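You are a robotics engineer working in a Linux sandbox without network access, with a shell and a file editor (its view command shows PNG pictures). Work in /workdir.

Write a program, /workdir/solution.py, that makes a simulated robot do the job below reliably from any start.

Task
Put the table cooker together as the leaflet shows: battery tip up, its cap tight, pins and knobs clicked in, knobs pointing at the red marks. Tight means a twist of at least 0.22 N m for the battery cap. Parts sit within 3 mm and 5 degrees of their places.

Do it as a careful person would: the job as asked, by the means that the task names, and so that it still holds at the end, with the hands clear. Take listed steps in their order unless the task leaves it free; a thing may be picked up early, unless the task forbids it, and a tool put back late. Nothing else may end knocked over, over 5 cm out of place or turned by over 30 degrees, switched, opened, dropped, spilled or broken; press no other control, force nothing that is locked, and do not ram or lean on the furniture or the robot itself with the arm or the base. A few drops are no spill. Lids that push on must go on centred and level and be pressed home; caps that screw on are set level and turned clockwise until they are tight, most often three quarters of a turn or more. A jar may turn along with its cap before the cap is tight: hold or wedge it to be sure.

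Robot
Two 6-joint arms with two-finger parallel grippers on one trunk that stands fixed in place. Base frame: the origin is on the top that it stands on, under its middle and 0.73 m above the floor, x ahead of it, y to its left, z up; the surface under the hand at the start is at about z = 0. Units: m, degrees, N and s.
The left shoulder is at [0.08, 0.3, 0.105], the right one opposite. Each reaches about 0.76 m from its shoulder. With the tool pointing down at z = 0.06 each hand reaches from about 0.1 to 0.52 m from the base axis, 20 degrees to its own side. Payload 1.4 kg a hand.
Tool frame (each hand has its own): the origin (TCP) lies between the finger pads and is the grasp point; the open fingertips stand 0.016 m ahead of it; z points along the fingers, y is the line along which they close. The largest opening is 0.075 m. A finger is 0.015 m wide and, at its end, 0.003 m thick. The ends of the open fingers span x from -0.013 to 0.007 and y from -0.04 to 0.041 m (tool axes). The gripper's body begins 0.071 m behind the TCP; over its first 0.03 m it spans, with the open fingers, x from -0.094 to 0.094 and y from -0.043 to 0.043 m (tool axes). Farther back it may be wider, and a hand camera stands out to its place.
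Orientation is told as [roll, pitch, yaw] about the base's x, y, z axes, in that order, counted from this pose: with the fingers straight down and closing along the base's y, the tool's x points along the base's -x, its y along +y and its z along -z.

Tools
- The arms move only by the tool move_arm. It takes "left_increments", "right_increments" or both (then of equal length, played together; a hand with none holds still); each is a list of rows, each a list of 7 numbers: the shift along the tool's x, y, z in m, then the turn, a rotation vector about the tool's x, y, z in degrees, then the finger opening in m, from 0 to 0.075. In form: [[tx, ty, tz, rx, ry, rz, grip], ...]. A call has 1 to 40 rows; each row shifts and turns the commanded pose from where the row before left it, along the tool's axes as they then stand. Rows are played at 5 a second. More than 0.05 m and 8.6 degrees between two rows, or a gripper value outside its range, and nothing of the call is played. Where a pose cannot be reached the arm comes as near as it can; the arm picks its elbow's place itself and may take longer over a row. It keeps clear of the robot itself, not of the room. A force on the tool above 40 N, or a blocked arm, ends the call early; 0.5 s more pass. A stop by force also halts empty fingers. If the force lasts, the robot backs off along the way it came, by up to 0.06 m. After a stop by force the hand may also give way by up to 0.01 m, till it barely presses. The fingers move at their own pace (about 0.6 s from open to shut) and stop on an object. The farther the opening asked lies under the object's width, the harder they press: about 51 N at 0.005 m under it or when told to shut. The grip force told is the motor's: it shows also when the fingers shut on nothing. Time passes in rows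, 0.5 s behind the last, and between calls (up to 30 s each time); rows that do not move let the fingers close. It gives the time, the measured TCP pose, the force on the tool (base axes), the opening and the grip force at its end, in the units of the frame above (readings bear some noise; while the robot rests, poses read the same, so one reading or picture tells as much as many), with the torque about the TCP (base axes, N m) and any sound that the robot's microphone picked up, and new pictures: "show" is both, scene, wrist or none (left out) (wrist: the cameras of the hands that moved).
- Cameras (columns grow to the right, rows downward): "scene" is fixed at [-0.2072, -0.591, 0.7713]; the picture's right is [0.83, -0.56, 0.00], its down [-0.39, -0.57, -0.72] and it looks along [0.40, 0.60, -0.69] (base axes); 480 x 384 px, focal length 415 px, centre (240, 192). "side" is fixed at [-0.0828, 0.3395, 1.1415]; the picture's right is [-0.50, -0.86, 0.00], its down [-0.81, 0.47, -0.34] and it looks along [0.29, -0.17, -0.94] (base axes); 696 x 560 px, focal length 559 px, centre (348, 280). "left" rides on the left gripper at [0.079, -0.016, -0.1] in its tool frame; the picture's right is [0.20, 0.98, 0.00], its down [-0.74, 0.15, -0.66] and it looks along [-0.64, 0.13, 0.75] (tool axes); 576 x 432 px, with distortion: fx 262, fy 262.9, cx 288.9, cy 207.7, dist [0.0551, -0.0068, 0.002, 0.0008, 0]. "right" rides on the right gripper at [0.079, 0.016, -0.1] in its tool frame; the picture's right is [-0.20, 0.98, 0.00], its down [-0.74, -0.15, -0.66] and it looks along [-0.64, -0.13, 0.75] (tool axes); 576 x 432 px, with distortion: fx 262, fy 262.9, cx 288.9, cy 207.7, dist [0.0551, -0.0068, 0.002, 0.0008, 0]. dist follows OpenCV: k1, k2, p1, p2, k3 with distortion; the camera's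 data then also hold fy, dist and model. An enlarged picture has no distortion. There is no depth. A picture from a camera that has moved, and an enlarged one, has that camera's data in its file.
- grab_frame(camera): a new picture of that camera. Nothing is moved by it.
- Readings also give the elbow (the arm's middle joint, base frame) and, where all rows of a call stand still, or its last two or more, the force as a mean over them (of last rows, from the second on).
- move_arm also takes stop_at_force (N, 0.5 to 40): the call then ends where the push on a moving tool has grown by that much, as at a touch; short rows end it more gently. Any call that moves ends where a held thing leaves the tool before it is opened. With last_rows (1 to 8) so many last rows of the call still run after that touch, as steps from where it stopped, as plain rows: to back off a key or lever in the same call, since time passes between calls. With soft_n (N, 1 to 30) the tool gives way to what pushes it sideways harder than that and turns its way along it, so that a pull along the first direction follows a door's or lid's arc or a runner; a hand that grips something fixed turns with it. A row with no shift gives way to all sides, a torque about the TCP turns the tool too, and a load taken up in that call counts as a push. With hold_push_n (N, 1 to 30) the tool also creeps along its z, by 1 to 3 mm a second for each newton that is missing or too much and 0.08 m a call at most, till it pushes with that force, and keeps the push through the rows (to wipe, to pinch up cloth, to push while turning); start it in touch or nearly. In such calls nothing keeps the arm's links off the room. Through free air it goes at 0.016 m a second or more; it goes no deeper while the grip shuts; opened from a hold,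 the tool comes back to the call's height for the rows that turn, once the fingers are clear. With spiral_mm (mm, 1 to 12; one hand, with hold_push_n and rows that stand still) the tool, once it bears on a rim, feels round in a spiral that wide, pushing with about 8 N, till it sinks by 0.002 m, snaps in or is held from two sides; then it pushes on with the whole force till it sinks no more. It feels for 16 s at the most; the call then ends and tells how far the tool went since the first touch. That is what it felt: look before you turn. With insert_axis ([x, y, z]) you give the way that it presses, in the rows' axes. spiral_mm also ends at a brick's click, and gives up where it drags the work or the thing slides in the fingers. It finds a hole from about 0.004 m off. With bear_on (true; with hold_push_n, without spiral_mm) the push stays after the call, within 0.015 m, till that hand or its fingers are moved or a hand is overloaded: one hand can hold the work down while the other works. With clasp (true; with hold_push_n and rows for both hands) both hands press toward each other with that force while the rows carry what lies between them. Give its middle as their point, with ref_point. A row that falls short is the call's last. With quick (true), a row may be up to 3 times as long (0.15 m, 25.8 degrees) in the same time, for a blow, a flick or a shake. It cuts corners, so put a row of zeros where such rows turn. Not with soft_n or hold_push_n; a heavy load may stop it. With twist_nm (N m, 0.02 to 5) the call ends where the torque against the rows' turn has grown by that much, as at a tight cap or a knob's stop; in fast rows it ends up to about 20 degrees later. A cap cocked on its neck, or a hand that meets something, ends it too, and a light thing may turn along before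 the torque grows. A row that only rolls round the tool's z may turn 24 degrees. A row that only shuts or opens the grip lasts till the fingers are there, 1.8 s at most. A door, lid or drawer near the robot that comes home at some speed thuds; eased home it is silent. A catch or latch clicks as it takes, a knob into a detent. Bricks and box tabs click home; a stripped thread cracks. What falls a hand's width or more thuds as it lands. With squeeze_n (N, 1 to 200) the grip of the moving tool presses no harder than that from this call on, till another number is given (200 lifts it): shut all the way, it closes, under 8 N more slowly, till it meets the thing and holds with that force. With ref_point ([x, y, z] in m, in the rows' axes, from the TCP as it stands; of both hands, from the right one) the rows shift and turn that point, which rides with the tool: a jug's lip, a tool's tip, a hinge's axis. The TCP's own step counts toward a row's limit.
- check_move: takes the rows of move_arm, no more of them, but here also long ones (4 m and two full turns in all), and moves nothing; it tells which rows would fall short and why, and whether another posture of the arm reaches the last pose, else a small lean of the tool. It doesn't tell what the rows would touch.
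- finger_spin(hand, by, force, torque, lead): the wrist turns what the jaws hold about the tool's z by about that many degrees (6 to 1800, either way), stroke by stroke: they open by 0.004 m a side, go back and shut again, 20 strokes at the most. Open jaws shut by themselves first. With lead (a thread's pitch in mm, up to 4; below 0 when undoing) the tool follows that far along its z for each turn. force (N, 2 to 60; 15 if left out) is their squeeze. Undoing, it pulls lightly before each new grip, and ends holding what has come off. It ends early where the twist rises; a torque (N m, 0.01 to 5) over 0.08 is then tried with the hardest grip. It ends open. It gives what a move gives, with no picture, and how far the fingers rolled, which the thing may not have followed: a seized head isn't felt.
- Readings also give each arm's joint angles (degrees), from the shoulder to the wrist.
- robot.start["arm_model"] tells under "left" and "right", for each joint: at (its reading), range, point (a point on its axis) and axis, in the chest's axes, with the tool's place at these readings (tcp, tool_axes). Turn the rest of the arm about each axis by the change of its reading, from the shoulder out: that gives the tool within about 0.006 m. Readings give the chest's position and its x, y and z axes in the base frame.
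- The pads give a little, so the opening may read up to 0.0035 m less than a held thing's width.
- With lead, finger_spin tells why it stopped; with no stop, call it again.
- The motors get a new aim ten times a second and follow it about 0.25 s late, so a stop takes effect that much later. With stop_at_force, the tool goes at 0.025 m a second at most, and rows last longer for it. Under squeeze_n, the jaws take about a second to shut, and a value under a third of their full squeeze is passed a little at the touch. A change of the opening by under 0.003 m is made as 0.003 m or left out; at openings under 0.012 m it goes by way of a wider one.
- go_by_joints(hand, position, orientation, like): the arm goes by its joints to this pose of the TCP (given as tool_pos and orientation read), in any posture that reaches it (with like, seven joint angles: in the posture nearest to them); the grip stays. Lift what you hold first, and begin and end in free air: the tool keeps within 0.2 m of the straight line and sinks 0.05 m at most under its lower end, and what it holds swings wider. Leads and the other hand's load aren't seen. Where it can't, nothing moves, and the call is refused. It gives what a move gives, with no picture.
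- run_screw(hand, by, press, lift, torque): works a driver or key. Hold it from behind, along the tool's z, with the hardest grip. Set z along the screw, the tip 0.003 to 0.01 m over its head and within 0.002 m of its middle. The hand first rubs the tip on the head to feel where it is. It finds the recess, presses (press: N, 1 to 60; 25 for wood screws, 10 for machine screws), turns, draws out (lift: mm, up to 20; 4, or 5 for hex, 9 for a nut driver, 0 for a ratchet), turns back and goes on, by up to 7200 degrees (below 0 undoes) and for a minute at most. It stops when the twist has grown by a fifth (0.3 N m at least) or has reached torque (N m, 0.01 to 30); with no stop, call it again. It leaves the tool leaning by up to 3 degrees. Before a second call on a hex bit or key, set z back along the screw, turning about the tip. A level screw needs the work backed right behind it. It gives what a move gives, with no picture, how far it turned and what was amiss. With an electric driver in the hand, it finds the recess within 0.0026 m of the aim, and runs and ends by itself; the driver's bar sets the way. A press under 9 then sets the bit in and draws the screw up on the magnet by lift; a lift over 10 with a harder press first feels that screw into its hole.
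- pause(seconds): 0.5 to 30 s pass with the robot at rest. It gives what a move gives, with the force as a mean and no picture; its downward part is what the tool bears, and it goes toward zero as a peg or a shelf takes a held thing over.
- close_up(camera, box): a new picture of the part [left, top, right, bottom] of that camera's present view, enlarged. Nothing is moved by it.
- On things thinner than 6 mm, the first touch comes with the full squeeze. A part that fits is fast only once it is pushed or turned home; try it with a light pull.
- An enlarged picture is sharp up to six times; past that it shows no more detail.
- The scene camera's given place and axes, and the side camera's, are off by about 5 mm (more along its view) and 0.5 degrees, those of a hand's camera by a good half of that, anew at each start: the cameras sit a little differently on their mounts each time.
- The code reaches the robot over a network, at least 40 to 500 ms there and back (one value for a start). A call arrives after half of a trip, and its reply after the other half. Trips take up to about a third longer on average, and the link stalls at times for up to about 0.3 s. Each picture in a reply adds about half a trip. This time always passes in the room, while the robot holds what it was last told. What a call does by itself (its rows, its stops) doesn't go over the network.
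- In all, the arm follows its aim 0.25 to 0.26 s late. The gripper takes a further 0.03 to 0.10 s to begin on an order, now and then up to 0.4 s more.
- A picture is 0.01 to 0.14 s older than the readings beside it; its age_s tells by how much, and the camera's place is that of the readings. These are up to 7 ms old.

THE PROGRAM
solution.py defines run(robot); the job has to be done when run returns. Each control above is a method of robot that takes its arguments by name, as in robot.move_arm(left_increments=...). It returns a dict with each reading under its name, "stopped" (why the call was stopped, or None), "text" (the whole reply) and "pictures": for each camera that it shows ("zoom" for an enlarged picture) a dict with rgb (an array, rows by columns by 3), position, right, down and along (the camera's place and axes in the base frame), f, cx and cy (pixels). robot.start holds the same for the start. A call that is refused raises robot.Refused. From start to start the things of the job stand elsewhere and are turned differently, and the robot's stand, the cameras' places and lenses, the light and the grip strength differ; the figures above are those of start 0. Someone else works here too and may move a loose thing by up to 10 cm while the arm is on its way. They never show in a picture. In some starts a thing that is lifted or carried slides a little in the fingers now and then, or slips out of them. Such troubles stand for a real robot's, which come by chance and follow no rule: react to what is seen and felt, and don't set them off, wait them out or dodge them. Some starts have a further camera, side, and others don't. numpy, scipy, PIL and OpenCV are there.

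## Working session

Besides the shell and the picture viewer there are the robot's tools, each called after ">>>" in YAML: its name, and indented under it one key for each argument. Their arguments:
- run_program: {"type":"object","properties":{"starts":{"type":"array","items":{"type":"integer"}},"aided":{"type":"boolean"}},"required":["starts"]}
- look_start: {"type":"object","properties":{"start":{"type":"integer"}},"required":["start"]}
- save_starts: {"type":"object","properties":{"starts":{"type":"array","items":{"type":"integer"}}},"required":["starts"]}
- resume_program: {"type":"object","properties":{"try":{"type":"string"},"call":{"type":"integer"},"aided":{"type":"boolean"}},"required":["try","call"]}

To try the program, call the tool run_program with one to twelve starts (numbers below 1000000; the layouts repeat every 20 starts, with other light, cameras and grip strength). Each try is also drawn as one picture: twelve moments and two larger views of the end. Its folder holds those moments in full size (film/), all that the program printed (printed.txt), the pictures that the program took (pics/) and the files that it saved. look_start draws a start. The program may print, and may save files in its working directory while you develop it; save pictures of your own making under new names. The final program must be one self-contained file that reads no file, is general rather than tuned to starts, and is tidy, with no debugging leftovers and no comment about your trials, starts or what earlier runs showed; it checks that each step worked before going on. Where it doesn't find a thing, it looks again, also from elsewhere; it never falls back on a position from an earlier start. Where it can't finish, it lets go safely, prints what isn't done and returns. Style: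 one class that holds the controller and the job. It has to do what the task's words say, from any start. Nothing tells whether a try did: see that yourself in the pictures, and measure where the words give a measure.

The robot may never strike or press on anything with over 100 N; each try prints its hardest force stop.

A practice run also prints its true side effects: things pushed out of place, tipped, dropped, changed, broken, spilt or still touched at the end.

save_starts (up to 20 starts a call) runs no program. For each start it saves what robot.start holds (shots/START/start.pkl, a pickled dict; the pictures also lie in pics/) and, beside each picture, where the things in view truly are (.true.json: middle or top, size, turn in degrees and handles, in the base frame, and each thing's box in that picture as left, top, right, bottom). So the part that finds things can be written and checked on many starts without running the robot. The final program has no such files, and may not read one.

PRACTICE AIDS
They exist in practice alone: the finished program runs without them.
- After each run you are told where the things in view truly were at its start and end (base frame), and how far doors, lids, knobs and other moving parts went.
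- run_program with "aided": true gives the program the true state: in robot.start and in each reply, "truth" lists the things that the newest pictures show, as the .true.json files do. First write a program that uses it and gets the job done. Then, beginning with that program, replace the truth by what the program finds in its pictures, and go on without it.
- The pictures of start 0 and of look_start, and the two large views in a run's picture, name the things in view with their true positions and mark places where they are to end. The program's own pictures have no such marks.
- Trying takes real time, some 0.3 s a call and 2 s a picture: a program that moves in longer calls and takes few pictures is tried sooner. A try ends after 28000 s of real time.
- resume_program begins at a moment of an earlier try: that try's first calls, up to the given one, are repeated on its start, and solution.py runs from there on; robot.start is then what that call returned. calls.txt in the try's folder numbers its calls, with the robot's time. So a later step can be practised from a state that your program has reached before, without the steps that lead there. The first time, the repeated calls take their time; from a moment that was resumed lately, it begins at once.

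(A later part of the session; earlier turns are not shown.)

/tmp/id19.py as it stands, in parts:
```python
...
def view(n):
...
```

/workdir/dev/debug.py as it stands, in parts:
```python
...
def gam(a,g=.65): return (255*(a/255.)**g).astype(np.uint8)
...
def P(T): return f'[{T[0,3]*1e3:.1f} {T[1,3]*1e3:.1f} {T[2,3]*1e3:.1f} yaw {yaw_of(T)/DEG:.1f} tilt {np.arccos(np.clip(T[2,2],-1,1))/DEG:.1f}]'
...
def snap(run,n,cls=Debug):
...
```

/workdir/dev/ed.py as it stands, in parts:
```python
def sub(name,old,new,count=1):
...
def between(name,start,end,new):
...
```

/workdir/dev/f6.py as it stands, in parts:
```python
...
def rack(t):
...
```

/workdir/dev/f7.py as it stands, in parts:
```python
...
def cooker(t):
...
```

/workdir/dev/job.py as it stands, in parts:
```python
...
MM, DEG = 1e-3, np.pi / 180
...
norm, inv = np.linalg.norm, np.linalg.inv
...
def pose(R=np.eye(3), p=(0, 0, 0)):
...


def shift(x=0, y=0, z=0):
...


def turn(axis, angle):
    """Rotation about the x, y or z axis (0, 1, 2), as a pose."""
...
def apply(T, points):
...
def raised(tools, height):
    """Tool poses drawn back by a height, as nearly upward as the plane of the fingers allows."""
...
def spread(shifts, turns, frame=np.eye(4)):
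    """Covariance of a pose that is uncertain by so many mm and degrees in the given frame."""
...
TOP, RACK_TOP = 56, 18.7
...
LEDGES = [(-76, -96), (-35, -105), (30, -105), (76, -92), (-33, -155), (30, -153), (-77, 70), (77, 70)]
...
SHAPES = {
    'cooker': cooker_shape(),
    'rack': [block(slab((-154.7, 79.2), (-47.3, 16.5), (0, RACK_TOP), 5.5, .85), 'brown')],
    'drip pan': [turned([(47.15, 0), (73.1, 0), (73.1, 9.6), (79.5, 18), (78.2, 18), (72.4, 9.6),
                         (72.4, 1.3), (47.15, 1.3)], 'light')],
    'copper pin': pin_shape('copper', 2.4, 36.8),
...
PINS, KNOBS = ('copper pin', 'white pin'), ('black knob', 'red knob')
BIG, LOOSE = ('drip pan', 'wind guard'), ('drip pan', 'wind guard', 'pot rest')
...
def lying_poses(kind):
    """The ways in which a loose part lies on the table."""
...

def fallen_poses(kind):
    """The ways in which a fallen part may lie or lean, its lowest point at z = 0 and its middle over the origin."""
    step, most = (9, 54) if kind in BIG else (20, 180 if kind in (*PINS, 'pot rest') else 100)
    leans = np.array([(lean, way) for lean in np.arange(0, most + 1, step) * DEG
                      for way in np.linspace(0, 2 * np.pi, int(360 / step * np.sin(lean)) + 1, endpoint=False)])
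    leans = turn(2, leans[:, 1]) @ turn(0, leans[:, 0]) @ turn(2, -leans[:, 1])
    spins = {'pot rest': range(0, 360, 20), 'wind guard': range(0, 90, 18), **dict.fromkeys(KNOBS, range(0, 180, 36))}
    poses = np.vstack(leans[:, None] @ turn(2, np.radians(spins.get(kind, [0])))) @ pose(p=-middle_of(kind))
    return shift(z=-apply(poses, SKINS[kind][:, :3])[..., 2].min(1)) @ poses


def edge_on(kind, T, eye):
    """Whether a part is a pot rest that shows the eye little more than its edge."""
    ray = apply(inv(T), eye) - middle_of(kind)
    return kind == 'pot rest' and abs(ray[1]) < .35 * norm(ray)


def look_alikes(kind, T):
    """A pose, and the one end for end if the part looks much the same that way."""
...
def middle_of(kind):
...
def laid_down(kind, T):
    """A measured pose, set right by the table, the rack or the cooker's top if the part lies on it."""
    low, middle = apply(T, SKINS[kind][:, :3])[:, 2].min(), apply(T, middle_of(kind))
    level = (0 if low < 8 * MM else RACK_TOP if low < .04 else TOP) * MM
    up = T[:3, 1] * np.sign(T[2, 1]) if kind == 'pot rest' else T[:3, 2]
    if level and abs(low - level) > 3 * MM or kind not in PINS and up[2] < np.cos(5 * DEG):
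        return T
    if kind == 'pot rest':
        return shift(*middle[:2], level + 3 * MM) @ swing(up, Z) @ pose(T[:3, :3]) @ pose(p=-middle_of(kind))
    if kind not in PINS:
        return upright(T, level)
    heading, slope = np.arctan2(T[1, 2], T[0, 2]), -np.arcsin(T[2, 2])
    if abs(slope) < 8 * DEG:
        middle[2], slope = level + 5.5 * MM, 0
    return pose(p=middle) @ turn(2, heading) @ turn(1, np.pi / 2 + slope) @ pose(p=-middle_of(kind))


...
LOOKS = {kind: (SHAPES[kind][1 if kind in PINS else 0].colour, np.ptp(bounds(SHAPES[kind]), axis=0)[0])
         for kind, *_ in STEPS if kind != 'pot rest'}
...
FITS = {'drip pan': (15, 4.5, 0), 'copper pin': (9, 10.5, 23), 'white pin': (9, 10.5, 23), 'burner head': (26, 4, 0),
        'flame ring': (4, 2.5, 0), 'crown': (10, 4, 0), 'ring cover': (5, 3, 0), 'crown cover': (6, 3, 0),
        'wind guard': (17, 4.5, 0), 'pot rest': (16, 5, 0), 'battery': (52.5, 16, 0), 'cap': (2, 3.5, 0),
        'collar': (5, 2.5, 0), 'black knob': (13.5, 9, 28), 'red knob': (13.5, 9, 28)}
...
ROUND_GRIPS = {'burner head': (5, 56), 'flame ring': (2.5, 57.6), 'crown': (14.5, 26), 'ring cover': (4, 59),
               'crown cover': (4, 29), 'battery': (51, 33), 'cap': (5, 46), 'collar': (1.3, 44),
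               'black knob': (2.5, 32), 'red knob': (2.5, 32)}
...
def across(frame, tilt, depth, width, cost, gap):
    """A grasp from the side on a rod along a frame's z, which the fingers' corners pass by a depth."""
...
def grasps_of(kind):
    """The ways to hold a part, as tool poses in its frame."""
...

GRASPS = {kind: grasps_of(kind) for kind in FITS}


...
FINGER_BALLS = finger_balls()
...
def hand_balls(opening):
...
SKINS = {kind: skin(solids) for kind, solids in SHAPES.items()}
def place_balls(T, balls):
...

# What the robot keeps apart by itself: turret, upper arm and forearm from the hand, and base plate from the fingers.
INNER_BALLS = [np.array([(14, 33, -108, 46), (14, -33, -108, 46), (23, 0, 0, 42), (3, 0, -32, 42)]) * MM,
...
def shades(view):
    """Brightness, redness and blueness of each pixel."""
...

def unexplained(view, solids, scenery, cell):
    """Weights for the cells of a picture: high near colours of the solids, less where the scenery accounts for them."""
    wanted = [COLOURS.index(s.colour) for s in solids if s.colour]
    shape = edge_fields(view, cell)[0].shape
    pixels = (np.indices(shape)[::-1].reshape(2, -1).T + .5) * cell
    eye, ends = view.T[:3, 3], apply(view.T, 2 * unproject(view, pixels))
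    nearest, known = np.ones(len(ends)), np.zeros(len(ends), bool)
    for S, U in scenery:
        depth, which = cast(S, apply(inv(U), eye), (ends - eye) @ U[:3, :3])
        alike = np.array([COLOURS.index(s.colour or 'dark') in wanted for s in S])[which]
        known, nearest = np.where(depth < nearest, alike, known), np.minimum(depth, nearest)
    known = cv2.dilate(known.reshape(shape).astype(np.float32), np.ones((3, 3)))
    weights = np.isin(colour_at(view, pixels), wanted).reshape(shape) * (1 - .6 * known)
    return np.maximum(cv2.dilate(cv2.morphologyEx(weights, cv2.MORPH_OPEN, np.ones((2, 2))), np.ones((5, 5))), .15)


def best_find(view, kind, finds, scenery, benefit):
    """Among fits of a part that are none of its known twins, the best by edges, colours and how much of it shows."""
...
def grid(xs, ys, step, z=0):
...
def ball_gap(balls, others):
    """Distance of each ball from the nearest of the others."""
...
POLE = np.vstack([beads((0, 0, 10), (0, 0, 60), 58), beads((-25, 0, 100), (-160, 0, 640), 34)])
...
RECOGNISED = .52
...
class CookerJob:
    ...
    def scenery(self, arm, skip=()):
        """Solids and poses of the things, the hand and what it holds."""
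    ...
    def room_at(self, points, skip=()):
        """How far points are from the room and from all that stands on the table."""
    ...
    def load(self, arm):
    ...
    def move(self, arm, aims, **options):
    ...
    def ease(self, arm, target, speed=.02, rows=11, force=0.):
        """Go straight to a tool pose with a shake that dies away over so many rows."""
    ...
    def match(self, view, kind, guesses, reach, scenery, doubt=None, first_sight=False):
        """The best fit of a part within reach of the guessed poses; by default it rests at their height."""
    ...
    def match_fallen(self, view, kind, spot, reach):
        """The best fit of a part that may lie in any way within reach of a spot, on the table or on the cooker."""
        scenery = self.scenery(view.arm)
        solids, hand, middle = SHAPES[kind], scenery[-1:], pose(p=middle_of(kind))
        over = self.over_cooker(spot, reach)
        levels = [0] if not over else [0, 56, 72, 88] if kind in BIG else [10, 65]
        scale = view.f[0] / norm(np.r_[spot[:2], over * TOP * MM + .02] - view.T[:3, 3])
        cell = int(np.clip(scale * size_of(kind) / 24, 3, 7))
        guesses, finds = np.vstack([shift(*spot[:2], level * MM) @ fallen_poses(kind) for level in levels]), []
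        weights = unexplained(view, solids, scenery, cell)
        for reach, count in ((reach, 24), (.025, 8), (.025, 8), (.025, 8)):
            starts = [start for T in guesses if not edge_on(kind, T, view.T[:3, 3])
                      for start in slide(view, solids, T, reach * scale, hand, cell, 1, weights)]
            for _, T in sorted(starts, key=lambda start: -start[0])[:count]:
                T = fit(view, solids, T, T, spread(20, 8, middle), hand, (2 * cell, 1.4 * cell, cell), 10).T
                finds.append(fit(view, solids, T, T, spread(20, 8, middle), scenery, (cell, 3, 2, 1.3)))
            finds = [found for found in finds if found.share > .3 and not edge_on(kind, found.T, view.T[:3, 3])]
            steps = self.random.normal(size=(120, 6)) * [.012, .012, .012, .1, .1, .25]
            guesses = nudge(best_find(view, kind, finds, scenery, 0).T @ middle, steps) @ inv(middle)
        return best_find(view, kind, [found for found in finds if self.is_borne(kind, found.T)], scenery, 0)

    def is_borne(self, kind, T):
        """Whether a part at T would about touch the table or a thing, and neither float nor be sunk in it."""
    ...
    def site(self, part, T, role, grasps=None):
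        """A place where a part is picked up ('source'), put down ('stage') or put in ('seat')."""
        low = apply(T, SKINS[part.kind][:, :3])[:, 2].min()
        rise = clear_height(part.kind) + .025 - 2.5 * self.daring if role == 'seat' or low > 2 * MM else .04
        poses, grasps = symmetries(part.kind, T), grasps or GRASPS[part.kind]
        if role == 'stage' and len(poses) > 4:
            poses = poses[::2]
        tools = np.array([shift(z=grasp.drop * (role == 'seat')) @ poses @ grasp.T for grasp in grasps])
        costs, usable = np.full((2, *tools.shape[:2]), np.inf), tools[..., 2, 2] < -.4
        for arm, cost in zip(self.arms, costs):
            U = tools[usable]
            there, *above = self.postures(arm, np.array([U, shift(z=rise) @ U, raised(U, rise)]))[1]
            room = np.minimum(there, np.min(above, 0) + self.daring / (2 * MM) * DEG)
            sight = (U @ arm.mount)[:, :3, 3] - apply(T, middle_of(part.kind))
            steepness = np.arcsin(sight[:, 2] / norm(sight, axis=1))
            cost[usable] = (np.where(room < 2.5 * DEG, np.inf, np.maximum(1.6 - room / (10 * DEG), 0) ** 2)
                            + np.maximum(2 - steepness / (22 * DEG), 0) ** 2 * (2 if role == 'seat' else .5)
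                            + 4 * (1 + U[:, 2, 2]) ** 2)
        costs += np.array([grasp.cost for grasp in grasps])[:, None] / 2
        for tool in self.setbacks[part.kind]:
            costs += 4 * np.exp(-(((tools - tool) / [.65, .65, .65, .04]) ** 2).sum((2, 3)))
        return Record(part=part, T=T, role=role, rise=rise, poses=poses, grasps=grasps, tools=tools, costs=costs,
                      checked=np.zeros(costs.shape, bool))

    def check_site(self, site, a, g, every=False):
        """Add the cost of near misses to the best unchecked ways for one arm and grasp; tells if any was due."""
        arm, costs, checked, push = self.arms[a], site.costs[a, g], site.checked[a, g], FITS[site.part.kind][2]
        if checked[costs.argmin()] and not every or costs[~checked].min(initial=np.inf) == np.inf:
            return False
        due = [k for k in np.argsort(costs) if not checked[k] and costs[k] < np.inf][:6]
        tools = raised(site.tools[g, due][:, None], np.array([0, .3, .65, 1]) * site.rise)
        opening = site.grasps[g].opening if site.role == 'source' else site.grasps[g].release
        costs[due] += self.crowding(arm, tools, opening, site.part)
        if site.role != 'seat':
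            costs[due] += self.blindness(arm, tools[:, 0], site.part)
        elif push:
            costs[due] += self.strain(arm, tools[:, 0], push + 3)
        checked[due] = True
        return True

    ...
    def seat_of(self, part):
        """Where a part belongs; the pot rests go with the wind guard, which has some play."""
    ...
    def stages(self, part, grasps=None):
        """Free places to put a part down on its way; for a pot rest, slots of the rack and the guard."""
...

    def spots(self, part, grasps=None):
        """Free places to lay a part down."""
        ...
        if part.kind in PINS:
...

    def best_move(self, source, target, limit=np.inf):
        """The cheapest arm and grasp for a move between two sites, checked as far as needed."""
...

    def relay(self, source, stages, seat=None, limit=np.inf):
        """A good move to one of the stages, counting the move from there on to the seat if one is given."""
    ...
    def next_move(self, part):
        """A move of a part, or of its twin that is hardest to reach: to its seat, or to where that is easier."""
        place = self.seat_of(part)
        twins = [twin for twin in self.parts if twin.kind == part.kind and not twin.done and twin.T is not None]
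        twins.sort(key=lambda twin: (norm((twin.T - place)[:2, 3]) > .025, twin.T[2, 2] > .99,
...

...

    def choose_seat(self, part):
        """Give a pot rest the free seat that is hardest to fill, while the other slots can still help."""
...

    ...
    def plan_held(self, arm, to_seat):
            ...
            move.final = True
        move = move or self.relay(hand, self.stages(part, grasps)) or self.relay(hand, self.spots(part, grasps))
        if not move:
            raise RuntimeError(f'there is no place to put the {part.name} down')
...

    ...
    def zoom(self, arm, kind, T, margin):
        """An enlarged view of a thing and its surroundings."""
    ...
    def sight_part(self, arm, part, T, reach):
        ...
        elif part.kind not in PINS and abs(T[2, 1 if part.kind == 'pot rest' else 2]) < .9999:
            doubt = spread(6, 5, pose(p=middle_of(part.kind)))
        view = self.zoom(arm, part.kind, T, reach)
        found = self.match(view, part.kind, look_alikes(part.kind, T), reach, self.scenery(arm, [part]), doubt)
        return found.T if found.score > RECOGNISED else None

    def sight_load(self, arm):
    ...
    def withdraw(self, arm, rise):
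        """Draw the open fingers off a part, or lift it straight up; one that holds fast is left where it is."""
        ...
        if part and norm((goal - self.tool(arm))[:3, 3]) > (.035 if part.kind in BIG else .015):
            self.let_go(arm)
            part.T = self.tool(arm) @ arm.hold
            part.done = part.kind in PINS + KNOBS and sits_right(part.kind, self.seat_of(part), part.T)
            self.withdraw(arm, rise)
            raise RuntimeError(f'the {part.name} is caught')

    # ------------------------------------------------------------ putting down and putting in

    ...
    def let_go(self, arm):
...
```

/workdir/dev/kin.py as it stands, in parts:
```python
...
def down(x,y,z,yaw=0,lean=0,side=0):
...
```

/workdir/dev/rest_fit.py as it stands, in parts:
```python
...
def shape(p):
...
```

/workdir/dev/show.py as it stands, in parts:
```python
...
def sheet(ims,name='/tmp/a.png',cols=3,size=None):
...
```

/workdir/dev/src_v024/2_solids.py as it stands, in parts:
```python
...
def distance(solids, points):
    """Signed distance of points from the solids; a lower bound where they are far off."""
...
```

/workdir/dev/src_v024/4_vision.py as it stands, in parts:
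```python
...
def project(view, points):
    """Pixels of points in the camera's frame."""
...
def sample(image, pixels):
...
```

```bash
cd /workdir/dev; cp -r src src_v025; python - <<'EOF'
from debug import *
from show import sheet
I=[]
def ripple(view,T):
    eye=apply(inv(T),view.T[:3,3]);a=np.arctan2(eye[1],eye[0])+np.linspace(-55,55,45)*DEG
    out=[]
    for z in (np.arange(4.5,10),np.arange(12.5,18)):
        pts=np.stack(np.broadcast_arrays(13*np.cos(a),13*np.sin(a),z[:,None]),-1)*MM
        b=sample(shades(view)[...,0],project(view,apply(inv(view.T)@T,pts))).mean(0)
        out.append(abs(np.diff(b,2)).mean())
    return out
for n,T in ((372,None),(376,None),(387,None),(352,None),(355,None)):
    j,v=snap('025*start148',n);j.FITS=False
    p=j.parts[5];T=p.T if p.T is not None else snap('025*start148',376)[0].parts[5].T
    f=j.match(v,'crown',[T],.02,j.scenery(v.arm,[p]),spread(6,5,pose(p=middle_of('crown'))))
    print(n,P(f.T),f.score,np.round(ripple(v,f.T),3),v.f[0]/norm(v.T[:3,3]-T[:3,3])/1e3)
    u,w=project(v,apply(inv(v.T)@f.T,middle_of('crown'))).astype(int);r=int(30*v.f[0]/norm(v.T[:3,3]-T[:3,3])/1e3)
    I.append(gam(v.rgb)[max(w-r,0):w+r,max(u-r,0):u+r])
sheet(I,'/tmp/a.png',5,(300,300))
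EOF
sed -n '/^def sample/,/^$/p' src/4_vision.py
```

```text
372 [511.4 -269.6 18.2 yaw 89.2 tilt 90.6] 0.835735868843525 [0.01 0.06] 2.6060003504503606
376 [509.8 -268.5 18.6 yaw 83.1 tilt 90.2] 0.8284813626759182 [0.02 0.05] 5.757637879875569
387 [509.8 -268.6 18.6 yaw 82.1 tilt 90.1] 0.8308944990349402 [0.01 0.05] 5.738786551539827
352 [486.0 -294.1 1.2 yaw 0.0 tilt 0.3] 0.8485979005948268 [0.01 0.08] 4.784040305384817
355 [485.8 -295.3 1.7 yaw 0.0 tilt 0.3] 0.8887274652763757 [0.02 0.1 ] 9.210879206485913
def sample(image, pixels):
    grid = np.atleast_3d(pixels).reshape(-1, pixels.shape[-2], 2).astype(np.float32) - .5
    values = cv2.remap(image, grid[..., 0], grid[..., 1], cv2.INTER_LINEAR, borderMode=cv2.BORDER_REPLICATE)
    return values.reshape(pixels.shape[:-1] + image.shape[2:])
```

View /tmp/a.png

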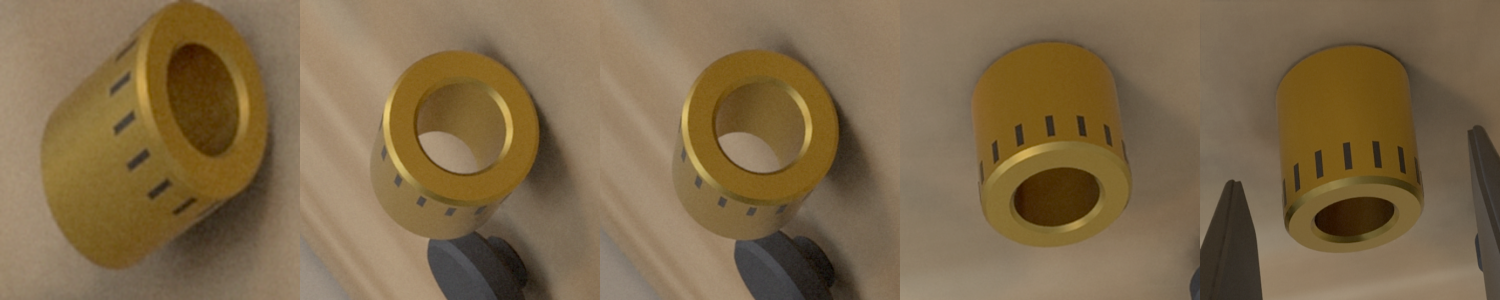

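```bash
cd /workdir/dev; python - <<'EOF'
from ed import *
# --- shapes
between('3','def fallen_poses','def edge_on','''def on_table(kind, poses):
    """Poses of a part, each moved up or down until its lowest point is at z = 0."""
    return shift(z=-apply(poses, SKINS[kind][:, :3])[..., 2].min(-1)) @ poses


def fallen_poses(kind):
    """The ways in which a fallen part may lie or lean on the table, its middle over the origin."""
    step, most = (9, 54) if kind in BIG else (20, 180 if kind in (*PINS, *KNOBS, 'pot rest', 'crown cover') else 100)
    leans = np.array([(lean, way) for lean in np.arange(0, most + 1, step) * DEG
                      for way in np.linspace(0, 2 * np.pi, int(360 / step * np.sin(lean)) + 1, endpoint=False)])
    leans = turn(2, leans[:, 1]) @ turn(0, leans[:, 0]) @ turn(2, -leans[:, 1])
    spins = {'pot rest': range(0, 360, 20), 'wind guard': range(0, 90, 18), **dict.fromkeys(KNOBS, range(0, 180, 36))}
    poses = np.vstack(leans[:, None] @ turn(2, np.radians(spins.get(kind, [0]))))
    return on_table(kind, poses @ pose(p=-middle_of(kind)))


def leaning_poses(kind):
    """The ways in which a round part may be let go on the table, to fall on its foot or at least on its side."""
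    heading, lean, spin = np.radians(list(product(range(0, 360, 15), (0, 12, 24, 36, 50, 90, 115),
                                                  range(0, 360, 30) if kind in KNOBS else [0]))).T
    return on_table(kind, turn(2, heading) @ turn(1, lean) @ turn(2, spin) @ pose(p=-middle_of(kind)))


def lean_cost(kind, T):
    """A cost for letting a round part go at a lean, which grows as it gets likelier to fall over."""
    lean, tipping = np.arccos(min(T[2, 2], 1)), np.arctan2(LOOKS[kind][1] / 2, middle_of(kind)[2])
    return 3 * (lean > DEG) + 3 * lean + 10 * min(lean / tipping, 1.4) ** 3


def toppled(kind, T):
    return kind in ROUND_GRIPS and T[2, 2] < .7


''')
sub('3','''    level = (0 if low < 8 * MM else RACK_TOP if low < .04 else TOP) * MM
    up = T[:3, 1] * np.sign(T[2, 1]) if kind == 'pot rest' else T[:3, 2]
    if level and abs(low - level) > 3 * MM or kind not in PINS and up[2] < np.cos(5 * DEG):
        return T
''','''    level = (0 if low < .012 else RACK_TOP if low < .04 else TOP) * MM
    up = T[:3, 1] * np.sign(T[2, 1]) if kind == 'pot rest' else T[:3, 2]
    if level and abs(low - level) > 3 * MM or kind not in PINS and up[2] < np.cos(5 * DEG):
        return on_table(kind, T) if kind in ROUND_GRIPS and not level else T
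''')
sub('3','''GRASPS = {kind: grasps_of(kind) for kind in FITS}
''','''def righting_grasps(kind):
    """The ways to hold a round part that has toppled: across its width, from any side."""
    waist = shift(z=min(middle_of(kind)[2], SHAPES[kind][0].high[2] - 2 * MM))
    return [across(waist @ R, tilt, 4.5, ROUND_GRIPS[kind][1], 0, 8) for tilt in range(-174, 175, 12)
            for R in turn(2, np.arange(0, 360 if kind in KNOBS else 1, 20) * DEG)]


GRASPS = {kind: grasps_of(kind) for kind in FITS}
''')
sub('3','''# What the robot keeps apart by itself''','''def finger_room(kind, T, tools, opening):
    """For tool poses at a part, how near the open fingers come to it on their way up or down."""
    ways = raised(tools[:, None], np.linspace(0, .024, 7))
    balls = place_balls(inv(T) @ ways, hand_balls(opening)[:2 * len(FINGER_BALLS)]).reshape(-1, 4)
    return (distance(SHAPES[kind], balls[:, :3]) - balls[:, 3]).reshape(len(tools), -1).min(1)


# What the robot keeps apart by itself''')
# --- colour
sub('5','''def unexplained(view''','''def right_way_up(view, kind, T):
    """A pose, turned end for end if it is the crown's and the picture shows its flame slots at its foot."""
    if kind != 'crown':
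        return T
    eye, middle = apply(inv(T), view.T[:3, 3]), pose(p=middle_of(kind))
    angles, heights = np.arctan2(eye[1], eye[0]) + np.linspace(-55, 55, 45) * DEG, np.r_[4.5:10, 12.5:18][:, None]
    wall = np.stack(np.broadcast_arrays(13 * np.cos(angles), 13 * np.sin(angles), heights), -1) * MM
    bands = sample(shades(view)[..., 0], project(view, apply(inv(view.T) @ T, wall))).reshape(2, 6, -1).mean(1)
    foot, top = abs(np.diff(bands, 2)).mean(1)
    return T @ middle @ turn(0, np.pi) @ inv(middle) if foot > 1.5 * top + .005 else T


def unexplained(view''')
sub('8','''        return best_find(view, kind, [found for found in finds if self.is_borne(kind, found.T)], scenery, 0)
''','''        best = best_find(view, kind, [found for found in finds if self.is_borne(kind, found.T)], scenery, 0)
        best.T = right_way_up(view, kind, best.T) if best.merit else best.T
        return best
''')
# --- planning
sub('9a','''        for tool in self.setbacks[part.kind]:
            costs += 4 * np.exp(-(((tools - tool) / [.65, .65, .65, .04]) ** 2).sum((2, 3)))
''','''        costs += lean_cost(part.kind, T) if role == 'stage' and part.kind in ROUND_GRIPS else 0
        blame = sum(np.exp(-(((tools - tool) / [.65, .65, .65, .04]) ** 2).sum((2, 3)))
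                    for tool in self.setbacks[part.kind])
        costs += np.where(blame > 3.5, np.inf, 4 * blame)
''')
sub('9a','''        if site.role != 'seat':
            costs[due] += self.blindness''','''        if site.role == 'source':
            room = finger_room(site.part.kind, site.T, tools[:, 0], opening)
            costs[due] += np.where(room > 0, np.maximum(3 - 2 * room / MM, 0), np.inf)
        if site.role != 'seat':
            costs[due] += self.blindness''')
between('9a','    def spots(self','    def best_move','''    def spots(self, part, grasps=None, leaning=False):
        """Free places to lay a part down, or to let it go at a lean."""
        spots = grid((.06, .56), (-.38, .7), .02, 5 * MM).reshape(-1, 3)
        poses = leaning_poses(part.kind) if leaning else lying_poses(part.kind)
        radius = max(apply(poses[0], SKINS[part.kind][:, :3])[:, :2].max(), .035 if leaning else .02)
        robot = np.vstack([POLE, *(np.r_[arm.root[:2, 3], 0, .17] for arm in self.arms)])
        room = np.minimum(self.room_at(spots, [part]), ball_gap(np.c_[spots, 0 * spots[:, 0]], robot)) - radius
        poses = poses[abs(poses[:, 2, 2]) < .1] if part.kind in PINS else poses
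        places = [shift(x, y) @ poses[self.random.integers(len(poses))]
                  for x, y, _ in self.random.choice(spots[room > .018], 1200 if leaning else 300)]
        if part.kind in PINS:
            places += [self.cooker.T @ shift(x * MM, y * MM, TOP * MM) @ T for x, y in LEDGES for T in poses]
        return [self.site(part, T, 'stage', grasps) for T in places]

''')
sub('9a','''        place = self.seat_of(part)
        twins =''','''        if toppled(part.kind, part.T):
            return self.set_upright(part)
        place = self.seat_of(part)
        twins =''')
sub('9a','''    def choose_seat(self''','''    def set_upright(self, part):
        """A move that brings a toppled round part as near to upright as the hands can."""
        source = self.site(part, part.T, 'source', righting_grasps(part.kind))
        return self.relay(source, self.spots(part, source.grasps, leaning=True))

    def choose_seat(self''')
sub('9a','''        move = move or self.relay(hand, self.stages(part, grasps)) or self.relay(hand, self.spots(part, grasps))
''','''        move = (move or self.relay(hand, self.stages(part, grasps))
                or self.relay(hand, self.spots(part, grasps, leaning=part.kind in ROUND_GRIPS)))
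''')
# --- handling
sub('9b','''            doubt = spread(6, 5, pose(p=middle_of(part.kind)))
        view = self.zoom(arm, part.kind, T, reach)
        found = self.match(view, part.kind, look_alikes(part.kind, T), reach, self.scenery(arm, [part]), doubt)
        return found.T if found.score > RECOGNISED else None
''','''            borne = abs(on_table(part.kind, T) - T).max() < 4 * MM
            doubt = spread((6, 6, 2 if borne else 6), 5, inv(T) @ pose(p=apply(T, middle_of(part.kind))))
        view = self.zoom(arm, part.kind, T, reach)
        found = self.match(view, part.kind, look_alikes(part.kind, T), reach, self.scenery(arm, [part]), doubt)
        if found.score <= RECOGNISED:
            return None
        return right_way_up(view, part.kind, found.T) if toppled(part.kind, T) else found.T
''')
sub('9b','''        self.let_go(arm)
        self.withdraw(arm, move.target.rise)
        sits =''','''        self.let_go(arm)
        if finger_room(part.kind, part.T, (part.T @ inv(arm.hold))[None], arm.grip)[0] < -2 * MM:
            self.ease(arm, self.tool(arm) @ shift(z=-.02), speed=.04, rows=3)
        self.withdraw(arm, move.target.rise)
        if part.kind in ROUND_GRIPS and part.T[2, 2] < .99:
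            part.last, part.T = part.T, None
        sits =''')
EOF
python build.py && python lint.py; sed -n '/^def distance/,/^$/p;/^def box_distance/,/^$/p' src/2_solids.py
```

```text
2611 lines
def box_distance(low, high, points):
    return norm(np.maximum(np.maximum(low - points, points - high), 0), axis=-1)

def distance(solids, points):
    """Signed distance of points from the solids; a lower bound where they are far off."""
    best = np.full(len(points), np.inf)
    for s in solids:
        d = box_distance(s.low, s.high, points)
        near = d < .07
        if s.profile is None:
            outside = (points[near] @ s.planes[:, :3].T + s.planes[:, 3]).max(1)
            d[near] = np.where(outside > 0, np.maximum(outside, d[near]), outside)
        else:
            local = points[near] - s.at
            P = np.c_[norm(local[:, :2], axis=1), local[:, 2]][:, None] - s.profile
            D = np.roll(s.profile, -1, 0) - s.profile
            t = np.clip((P * D).sum(2) / (D * D).sum(1), 0, 1)
            crossed = ((P[..., 1] >= 0) != (P[..., 1] >= D[:, 1])) & (
                (P[..., 0] * D[:, 1] - P[..., 1] * D[:, 0]) * D[:, 1] < 0)
            d[near] = norm(P - t[..., None] * D, axis=2).min(1) * (1 - 2 * (crossed.sum(1) % 2))
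        best = np.minimum(best, d)
    return best
```

```bash
cd /workdir/dev; grep -h "SEATED wind guard" /workdir/runs/02[1-5]*/log.txt | awk '{$1="";print}' | cut -c1-100; (time python mc.py '[8,9,10,11,12]' 2 '[4,6,16,17]') 2>&1 | tail -12
```

```text
 SEATED wind guard v556 score 0.73 [-1.8 -0.2 -0.7 -1.1 -0.1 -0.5]
 SEATED wind guard v561 score 0.82 [-1.4 1.7 0. -0.8 -0.6 -1.8]
 SEATED wind guard v603 score 0.72 [-2.1 -0.2 0.8 0.2 0.5 0.2]
 SEATED wind guard v578 score 0.79 [-1.6 -1.3 -0.9 -0.3 -1. -0.5]
 SEATED wind guard v678 score 0.84 [-0.9 1.3 -0.3 0.1 -0.7 0.8]
 SEATED wind guard v490 score 0.83 [0.3 1.3 0. 0.5 0.2 0.7]
 SEATED wind guard v205 score 0.81 [-0.9 1.2 -0.4 -0.2 -0.8 0.5]
 SEATED wind guard v230 score 0.76 [-0.8 1.6 0. -0.4 -0.5 0.1]
 SEATED wind guard v548 score 0.75 [-1.7 -0.7 0.4 0.1 0.2 0.1]
 SEATED wind guard v519 score 0.81 [ 2. 0.1 -1.3 -0.2 -1.1 -0.5]
 SEATED wind guard v676 score 0.77 [-1.2 1.6 0.8 0.1 0.1 -0.1]
 SEATED wind guard v559 score 0.84 [-1.6 0.2 -0.6 -0.7 0.2 0.3]
 SEATED wind guard v594 score 0.78 [ 0.5 1.7 0.1 -0.4 0. -0.3]
 SEATED wind guard v510 score 0.78 [-1.2 0.4 0.4 0.1 -0.6 -0.1]
 SEATED wind guard v597 score 0.77 [-1.2 1.3 -0.2 -0.2 0.5 1.7]
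 SEATED wind guard v660 score 0.76 [-1.7 -1.2 0.7 0.3 0.4 0.9]
 SEATED wind guard v579 score 0.80 [ 0.4 2.5 -0.1 -0.3 -0.1 0.6]
 SEATED wind guard v513 score 0.83 [ 0. -2.2 -1.1 -1. 0. 0.2]
 SEATED wind guard v564 score 0.77 [-0.7 -0.8 -1.1 0.3 -0.8 -0.3]
 SEATED wind guard v491 score 0.77 [-0.1 2. -0.2 -0.5 -0.2 0.6]
 SEATED wind guard v595 score 0.77 [-2.2 0. 0. -0.4 0. -0.9]
 SEATED wind guard v594 score 0.84 [ 1.1 -0.3 -0.9 -0. -0.3 -1.7]
 SEATED wind guard v535 score 0.70 [-1.1 -1. 0.5 0.5 -0.1 0.4]
 SEATED wind guard v620 score 0.85 [ 0.7 1.1 -0.3 -0.2 -0.4 0.1]
 SEATED wind guard v577 score 0.73 [-1.8 1.9 0.8 -0.2 0.2 3.9]
 SEATED wind guard v507 score 0.74 [-0.2 1.2 0.3 -0.1 -0.2 0.1]
 SEATED wind guard v670 score 0.73 [-0.1 1.1 0.3 -0.2 -0.1 -0.2]
 SEATED wind guard v576 score 0.74 [-1.9 -0.7 0.4 0.6 -0.2 1.2]
 SEATED wind guard v601 score 0.86 [ 0.8 -1.2 -0.3 0.4 -0.2 0.4]
 SEATED wind guard v623 score 0.79 [ 0.9 1.4 1. 0.1 -0.3 0.1]
4 [6, 6] 
6 [6, 6] 
16 [6, 6] 
17 [5, 7] [0 q3 -3.2] 10: NONE

real	1m0.337s
user	0m57.333s
sys	0m1.396s
```

```bash
cd /workdir/runs/025*start143; ls; ls film | head -30; tail -5 printed.txt
```

```text
calls.txt
ck_00.pkl
ck_01.pkl
ck_02.pkl
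ck_03.pkl
ck_04.pkl
ck_05.pkl
ck_06.pkl
ck_07.pkl
ck_08.pkl
ck_09.pkl
ck_10.pkl
ck_11.pkl
ck_12.pkl
ck_13.pkl
ck_14.pkl
ck_15.pkl
ck_16.pkl
ck_17.pkl
ck_18.pkl
ck_survey.pkl
film
film.png
log.txt
ov
pics
printed.txt
snap
solution.py
00_0s.png
01_80s.png
02_139s.png
03_240s.png
04_348s.png
05_547s.png
06_754s.png
07_1094s.png
08_1283s.png
09_1580s.png
10_1849s.png
11_2255s.png
not done: [] real 5063
```

```bash
cd /workdir/dev; ls /workdir/runs/025*start157/*.pkl | tail -4; grep -h "PLAN" /workdir/runs/025*start157/log.txt | grep -i "rest" | head -12 | cut -c1-170; cat > t9.py <<'EOF'
from pl import *
import glob
j=load(glob.glob('/workdir/runs/025*start157')[0]+'/ck_08.pkl');j.FITS=False
print('zero',j.left.zero/DEG,j.right.zero/DEG,'cooker',P(j.cooker.T),'rack',P(j.rack.T))
p=j.parts[9]
G=[(g,f"{np.arccos(-g.T[2,2])/DEG*np.sign(-g.T[2,0]+1e-9):.0f}{'a' if g.width>.01 else ''}") for g in GRASPS['pot rest']]
for d in (0,5):
  j.daring=d*MM;print('daring',d)
  sites=[('rack%d'%i,j.site(j.parts[9+i],j.parts[9+i].T,'source')) for i in range(4)]
  sites+=[('seat%d%s'%(i,'r'*k),j.site(p,j.seat_of(j.parts[9+i])@HALF_TURNS[k],'seat')) for i in range(4) for k in (0,1)]
  for n,s in sites:
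    for a,g in np.ndindex(s.costs.shape[:2]):
        while j.check_site(s,a,g): pass
    c=s.costs.min(2)
    print(n,(s.T[:2,3]*1e3).round(),' '.join(f"{'lr'[a]}{g}({G[g][1]}):{c[a,g]:.0f}" for a,g in np.ndindex(c.shape) if c[a,g]<99))
EOF
python t9.py
```

```text
/workdir/runs/025_start157/ck_06.pkl
/workdir/runs/025_start157/ck_07.pkl
/workdir/runs/025_start157/ck_08.pkl
/workdir/runs/025_start157/ck_survey.pkl
 576   PLAN pot rest  left final=False c13.8 t10 [352.3 560.1 4.0 yaw -99.9 tilt 0.0] -> [334.2 323.6 64.0 yaw 143.4 tilt 0.0] cpu 2
 612   PLAN pot rest  left final=True c11.0 t-40 [333.9 324.0 64.0 yaw 143.3 tilt 0.0] -> [250.3 311.2 64.0 yaw 53.4 tilt 0.0] cpu 2
 625   PLAN pot rest  left final=True c15.0 t-40 [333.9 324.0 64.0 yaw 143.3 tilt 0.0] -> [250.3 311.2 64.0 yaw 53.4 tilt 0.0] cpu 2
 638   PLAN pot rest  left final=False c16.7 t20 [427.2 546.9 4.0 yaw -99.9 tilt 0.0] -> [237.9 395.2 64.0 yaw 143.4 tilt 0.0] cpu 2
 714   PLAN pot rest  left final=True c14.4 t-50 [238.5 392.2 64.5 yaw 147.5 tilt 1.9] -> [250.3 311.2 64.0 yaw 53.4 tilt 0.0] cpu 1
 724   PLAN pot rest  left final=True c19.0 t-40 [333.9 324.0 64.0 yaw 143.3 tilt 0.0] -> [250.3 311.2 64.0 yaw 53.4 tilt 0.0] cpu 1
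 737   PLAN pot rest  left final=True c19.6 t-50 [239.6 396.1 62.5 yaw 141.8 tilt 1.1] -> [250.3 311.2 64.0 yaw 53.4 tilt 0.0] cpu 1
 753   PLAN pot rest  left final=True c21.7 t-50 [237.9 395.2 64.0 yaw 143.4 tilt 0.0] -> [250.3 311.2 64.0 yaw 53.4 tilt 0.0] cpu 1
 758   PLAN pot rest  left final=True c23.0 t-40 [333.9 324.0 64.0 yaw 143.3 tilt 0.0] -> [250.3 311.2 64.0 yaw 53.4 tilt 0.0] cpu 1
 763   PLAN pot rest  left final=True c3.1 t-10 [334.1 322.2 63.3 yaw 135.4 tilt 6.8] -> [250.3 311.2 64.0 yaw 53.4 tilt 0.0] cpu 0
zero [-0.36 -0.01 -0.84 -1.41 -0.33  2.43] [ 0.05 -0.3   0.73  4.06 -0.28 -1.49] cooker [287.0 358.7 0.0 yaw 7.2 tilt 0.0] rack [408.7 551.7 0.0 yaw -9.9 tilt 0.0]
daring 0
rack0 [352. 560.] l9(0):1 l11(10):0 l13(20):0 l15(30):3 l23(5):0
rack1 [390. 554.] l11(10):0 l13(20):0 l15(30):2 l23(5):1
rack2 [427. 547.] l11(10):1 l13(20):0 l15(30):1 l17(40):4
rack3 [465. 540.] l13(20):0 l15(30):1 l17(40):1 l19(50):3
seat0 [250. 311.] l1(-40):2 l3(-30):1 l5(-20):1 l7(-10):1 l8(0):2 l10(10):1 l12(20):1 l14(30):2 l16(40):4 l18(50):7 l22(5):1 l24(-40a):7 l25(-45a):6 l26(-50a):6 l33(-40a):7 l34(-45a):7 l35(-50a):7
seat0r [250. 311.] l0(-40):2 l2(-30):1 l4(-20):1 l6(-10):1 l9(0):2 l11(10):1 l13(20):0 l15(30):1 l17(40):3 l19(50):6 l23(5):1 l42(-40a):7 l43(-45a):6 l44(-50a):6 l51(-40a):7 l52(-45a):7 l53(-50a):7
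seat1 [334. 324.] l9(0):2 l11(10):0 l13(20):0 l15(30):1 l17(40):3 l19(50):7 l23(5):1 l24(-40a):4 l25(-45a):6 l33(-40a):5 l34(-45a):7
seat1r [334. 324.] l8(0):2 l10(10):0 l12(20):0 l14(30):2 l16(40):4 l18(50):7 l22(5):1 l42(-40a):4 l43(-45a):6 l51(-40a):5 l52(-45a):7
seat2 [322. 408.] l9(0):2 l11(10):0 l13(20):0 l15(30):1 l17(40):3 l19(50):7 l23(5):1 l42(-40a):4 l43(-45a):4 l44(-50a):5 l51(-40a):5 l52(-45a):5 l53(-50a):6
seat2r [322. 408.] l8(0):2 l10(10):0 l12(20):0 l14(30):2 l16(40):4 l18(50):7 l22(5):1 l24(-40a):4 l25(-45a):4 l26(-50a):5 l33(-40a):5 l34(-45a):5 l35(-50a):6
seat3 [238. 395.] l1(-40):2 l3(-30):1 l5(-20):1 l7(-10):1 l8(0):2 l10(10):1 l12(20):1 l14(30):2 l16(40):5 l21(-5):2 l22(5):1 l44(-50a):7 l52(-45a):7 l53(-50a):6
seat3r [238. 395.] l0(-40):2 l2(-30):1 l4(-20):1 l6(-10):1 l9(0):2 l11(10):1 l13(20):1 l15(30):2 l17(40):4 l20(-5):2 l23(5):1 l26(-50a):7 l34(-45a):7 l35(-50a):6
daring 5
rack0 [352. 560.] l9(0):0 l11(10):0 l13(20):0 l15(30):3 l21(-5):2 l23(5):0
rack1 [390. 554.] l9(0):1 l11(10):0 l13(20):0 l15(30):2 l23(5):0
rack2 [427. 547.] l11(10):0 l13(20):0 l15(30):1 l17(40):4 l23(5):1
rack3 [465. 540.] l13(20):0 l15(30):1 l17(40):1 l19(50):3
seat0 [250. 311.] l1(-40):1 l3(-30):0 l5(-20):0 l6(-10):2 l7(-10):1 l8(0):1 l10(10):0 l12(20):0 l14(30):2 l16(40):4 l18(50):7 l20(-5):1 l21(-5):1 l22(5):0 l24(-40a):6 l25(-45a):6 l26(-50a):6 l27(-55a):9 l33(-40a):7 l34(-45a):7 l35(-50a):7 l36(-55a):9
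seat0r [250. 311.] l0(-40):1 l2(-30):0 l4(-20):0 l6(-10):1 l7(-10):2 l9(0):1 l11(10):0 l13(20):0 l15(30):1 l17(40):3 l19(50):6 l20(-5):1 l21(-5):1 l23(5):0 l42(-40a):6 l43(-45a):6 l44(-50a):6 l45(-55a):9 l51(-40a):7 l52(-45a):7 l53(-50a):7 l54(-55a):9
seat1 [334. 324.] l0(-40):8 l9(0):1 l11(10):0 l13(20):0 l15(30):1 l17(40):3 l19(50):7 l21(-5):1 l23(5):0 l24(-40a):4 l25(-45a):6 l26(-50a):8 l33(-40a):5 l34(-45a):7 l35(-50a):9
seat1r [334. 324.] l1(-40):8 l8(0):1 l10(10):0 l12(20):0 l14(30):2 l16(40):4 l18(50):7 l20(-5):1 l22(5):0 l42(-40a):4 l43(-45a):6 l44(-50a):8 l51(-40a):5 l52(-45a):7 l53(-50a):9
seat2 [322. 408.] l9(0):1 l11(10):0 l13(20):0 l15(30):1 l17(40):3 l19(50):7 l21(-5):2 l23(5):0 l42(-40a):4 l43(-45a):4 l44(-50a):5 l45(-55a):8 l51(-40a):5 l52(-45a):5 l53(-50a):6 l54(-55a):8
seat2r [322. 408.] l8(0):1 l10(10):0 l12(20):0 l14(30):2 l16(40):4 l18(50):7 l20(-5):2 l22(5):0 l24(-40a):4 l25(-45a):4 l26(-50a):5 l27(-55a):8 l33(-40a):5 l34(-45a):5 l35(-50a):6 l36(-55a):8
seat3 [238. 395.] l1(-40):1 l3(-30):1 l5(-20):0 l6(-10):1 l7(-10):0 l8(0):0 l9(0):1 l10(10):0 l11(10):2 l12(20):1 l14(30):2 l16(40):4 l18(50):7 l20(-5):1 l21(-5):1 l22(5):0 l23(5):1 l44(-50a):7 l45(-55a):9 l52(-45a):7 l53(-50a):6 l54(-55a):9
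seat3r [238. 395.] l0(-40):1 l2(-30):1 l4(-20):0 l6(-10):0 l7(-10):1 l8(0):1 l9(0):0 l10(10):2 l11(10):0 l13(20):0 l15(30):1 l17(40):3 l19(50):7 l20(-5):1 l21(-5):1 l22(5):1 l23(5):0 l26(-50a):7 l27(-55a):9 l34(-45a):7 l35(-50a):6 l36(-55a):9
```

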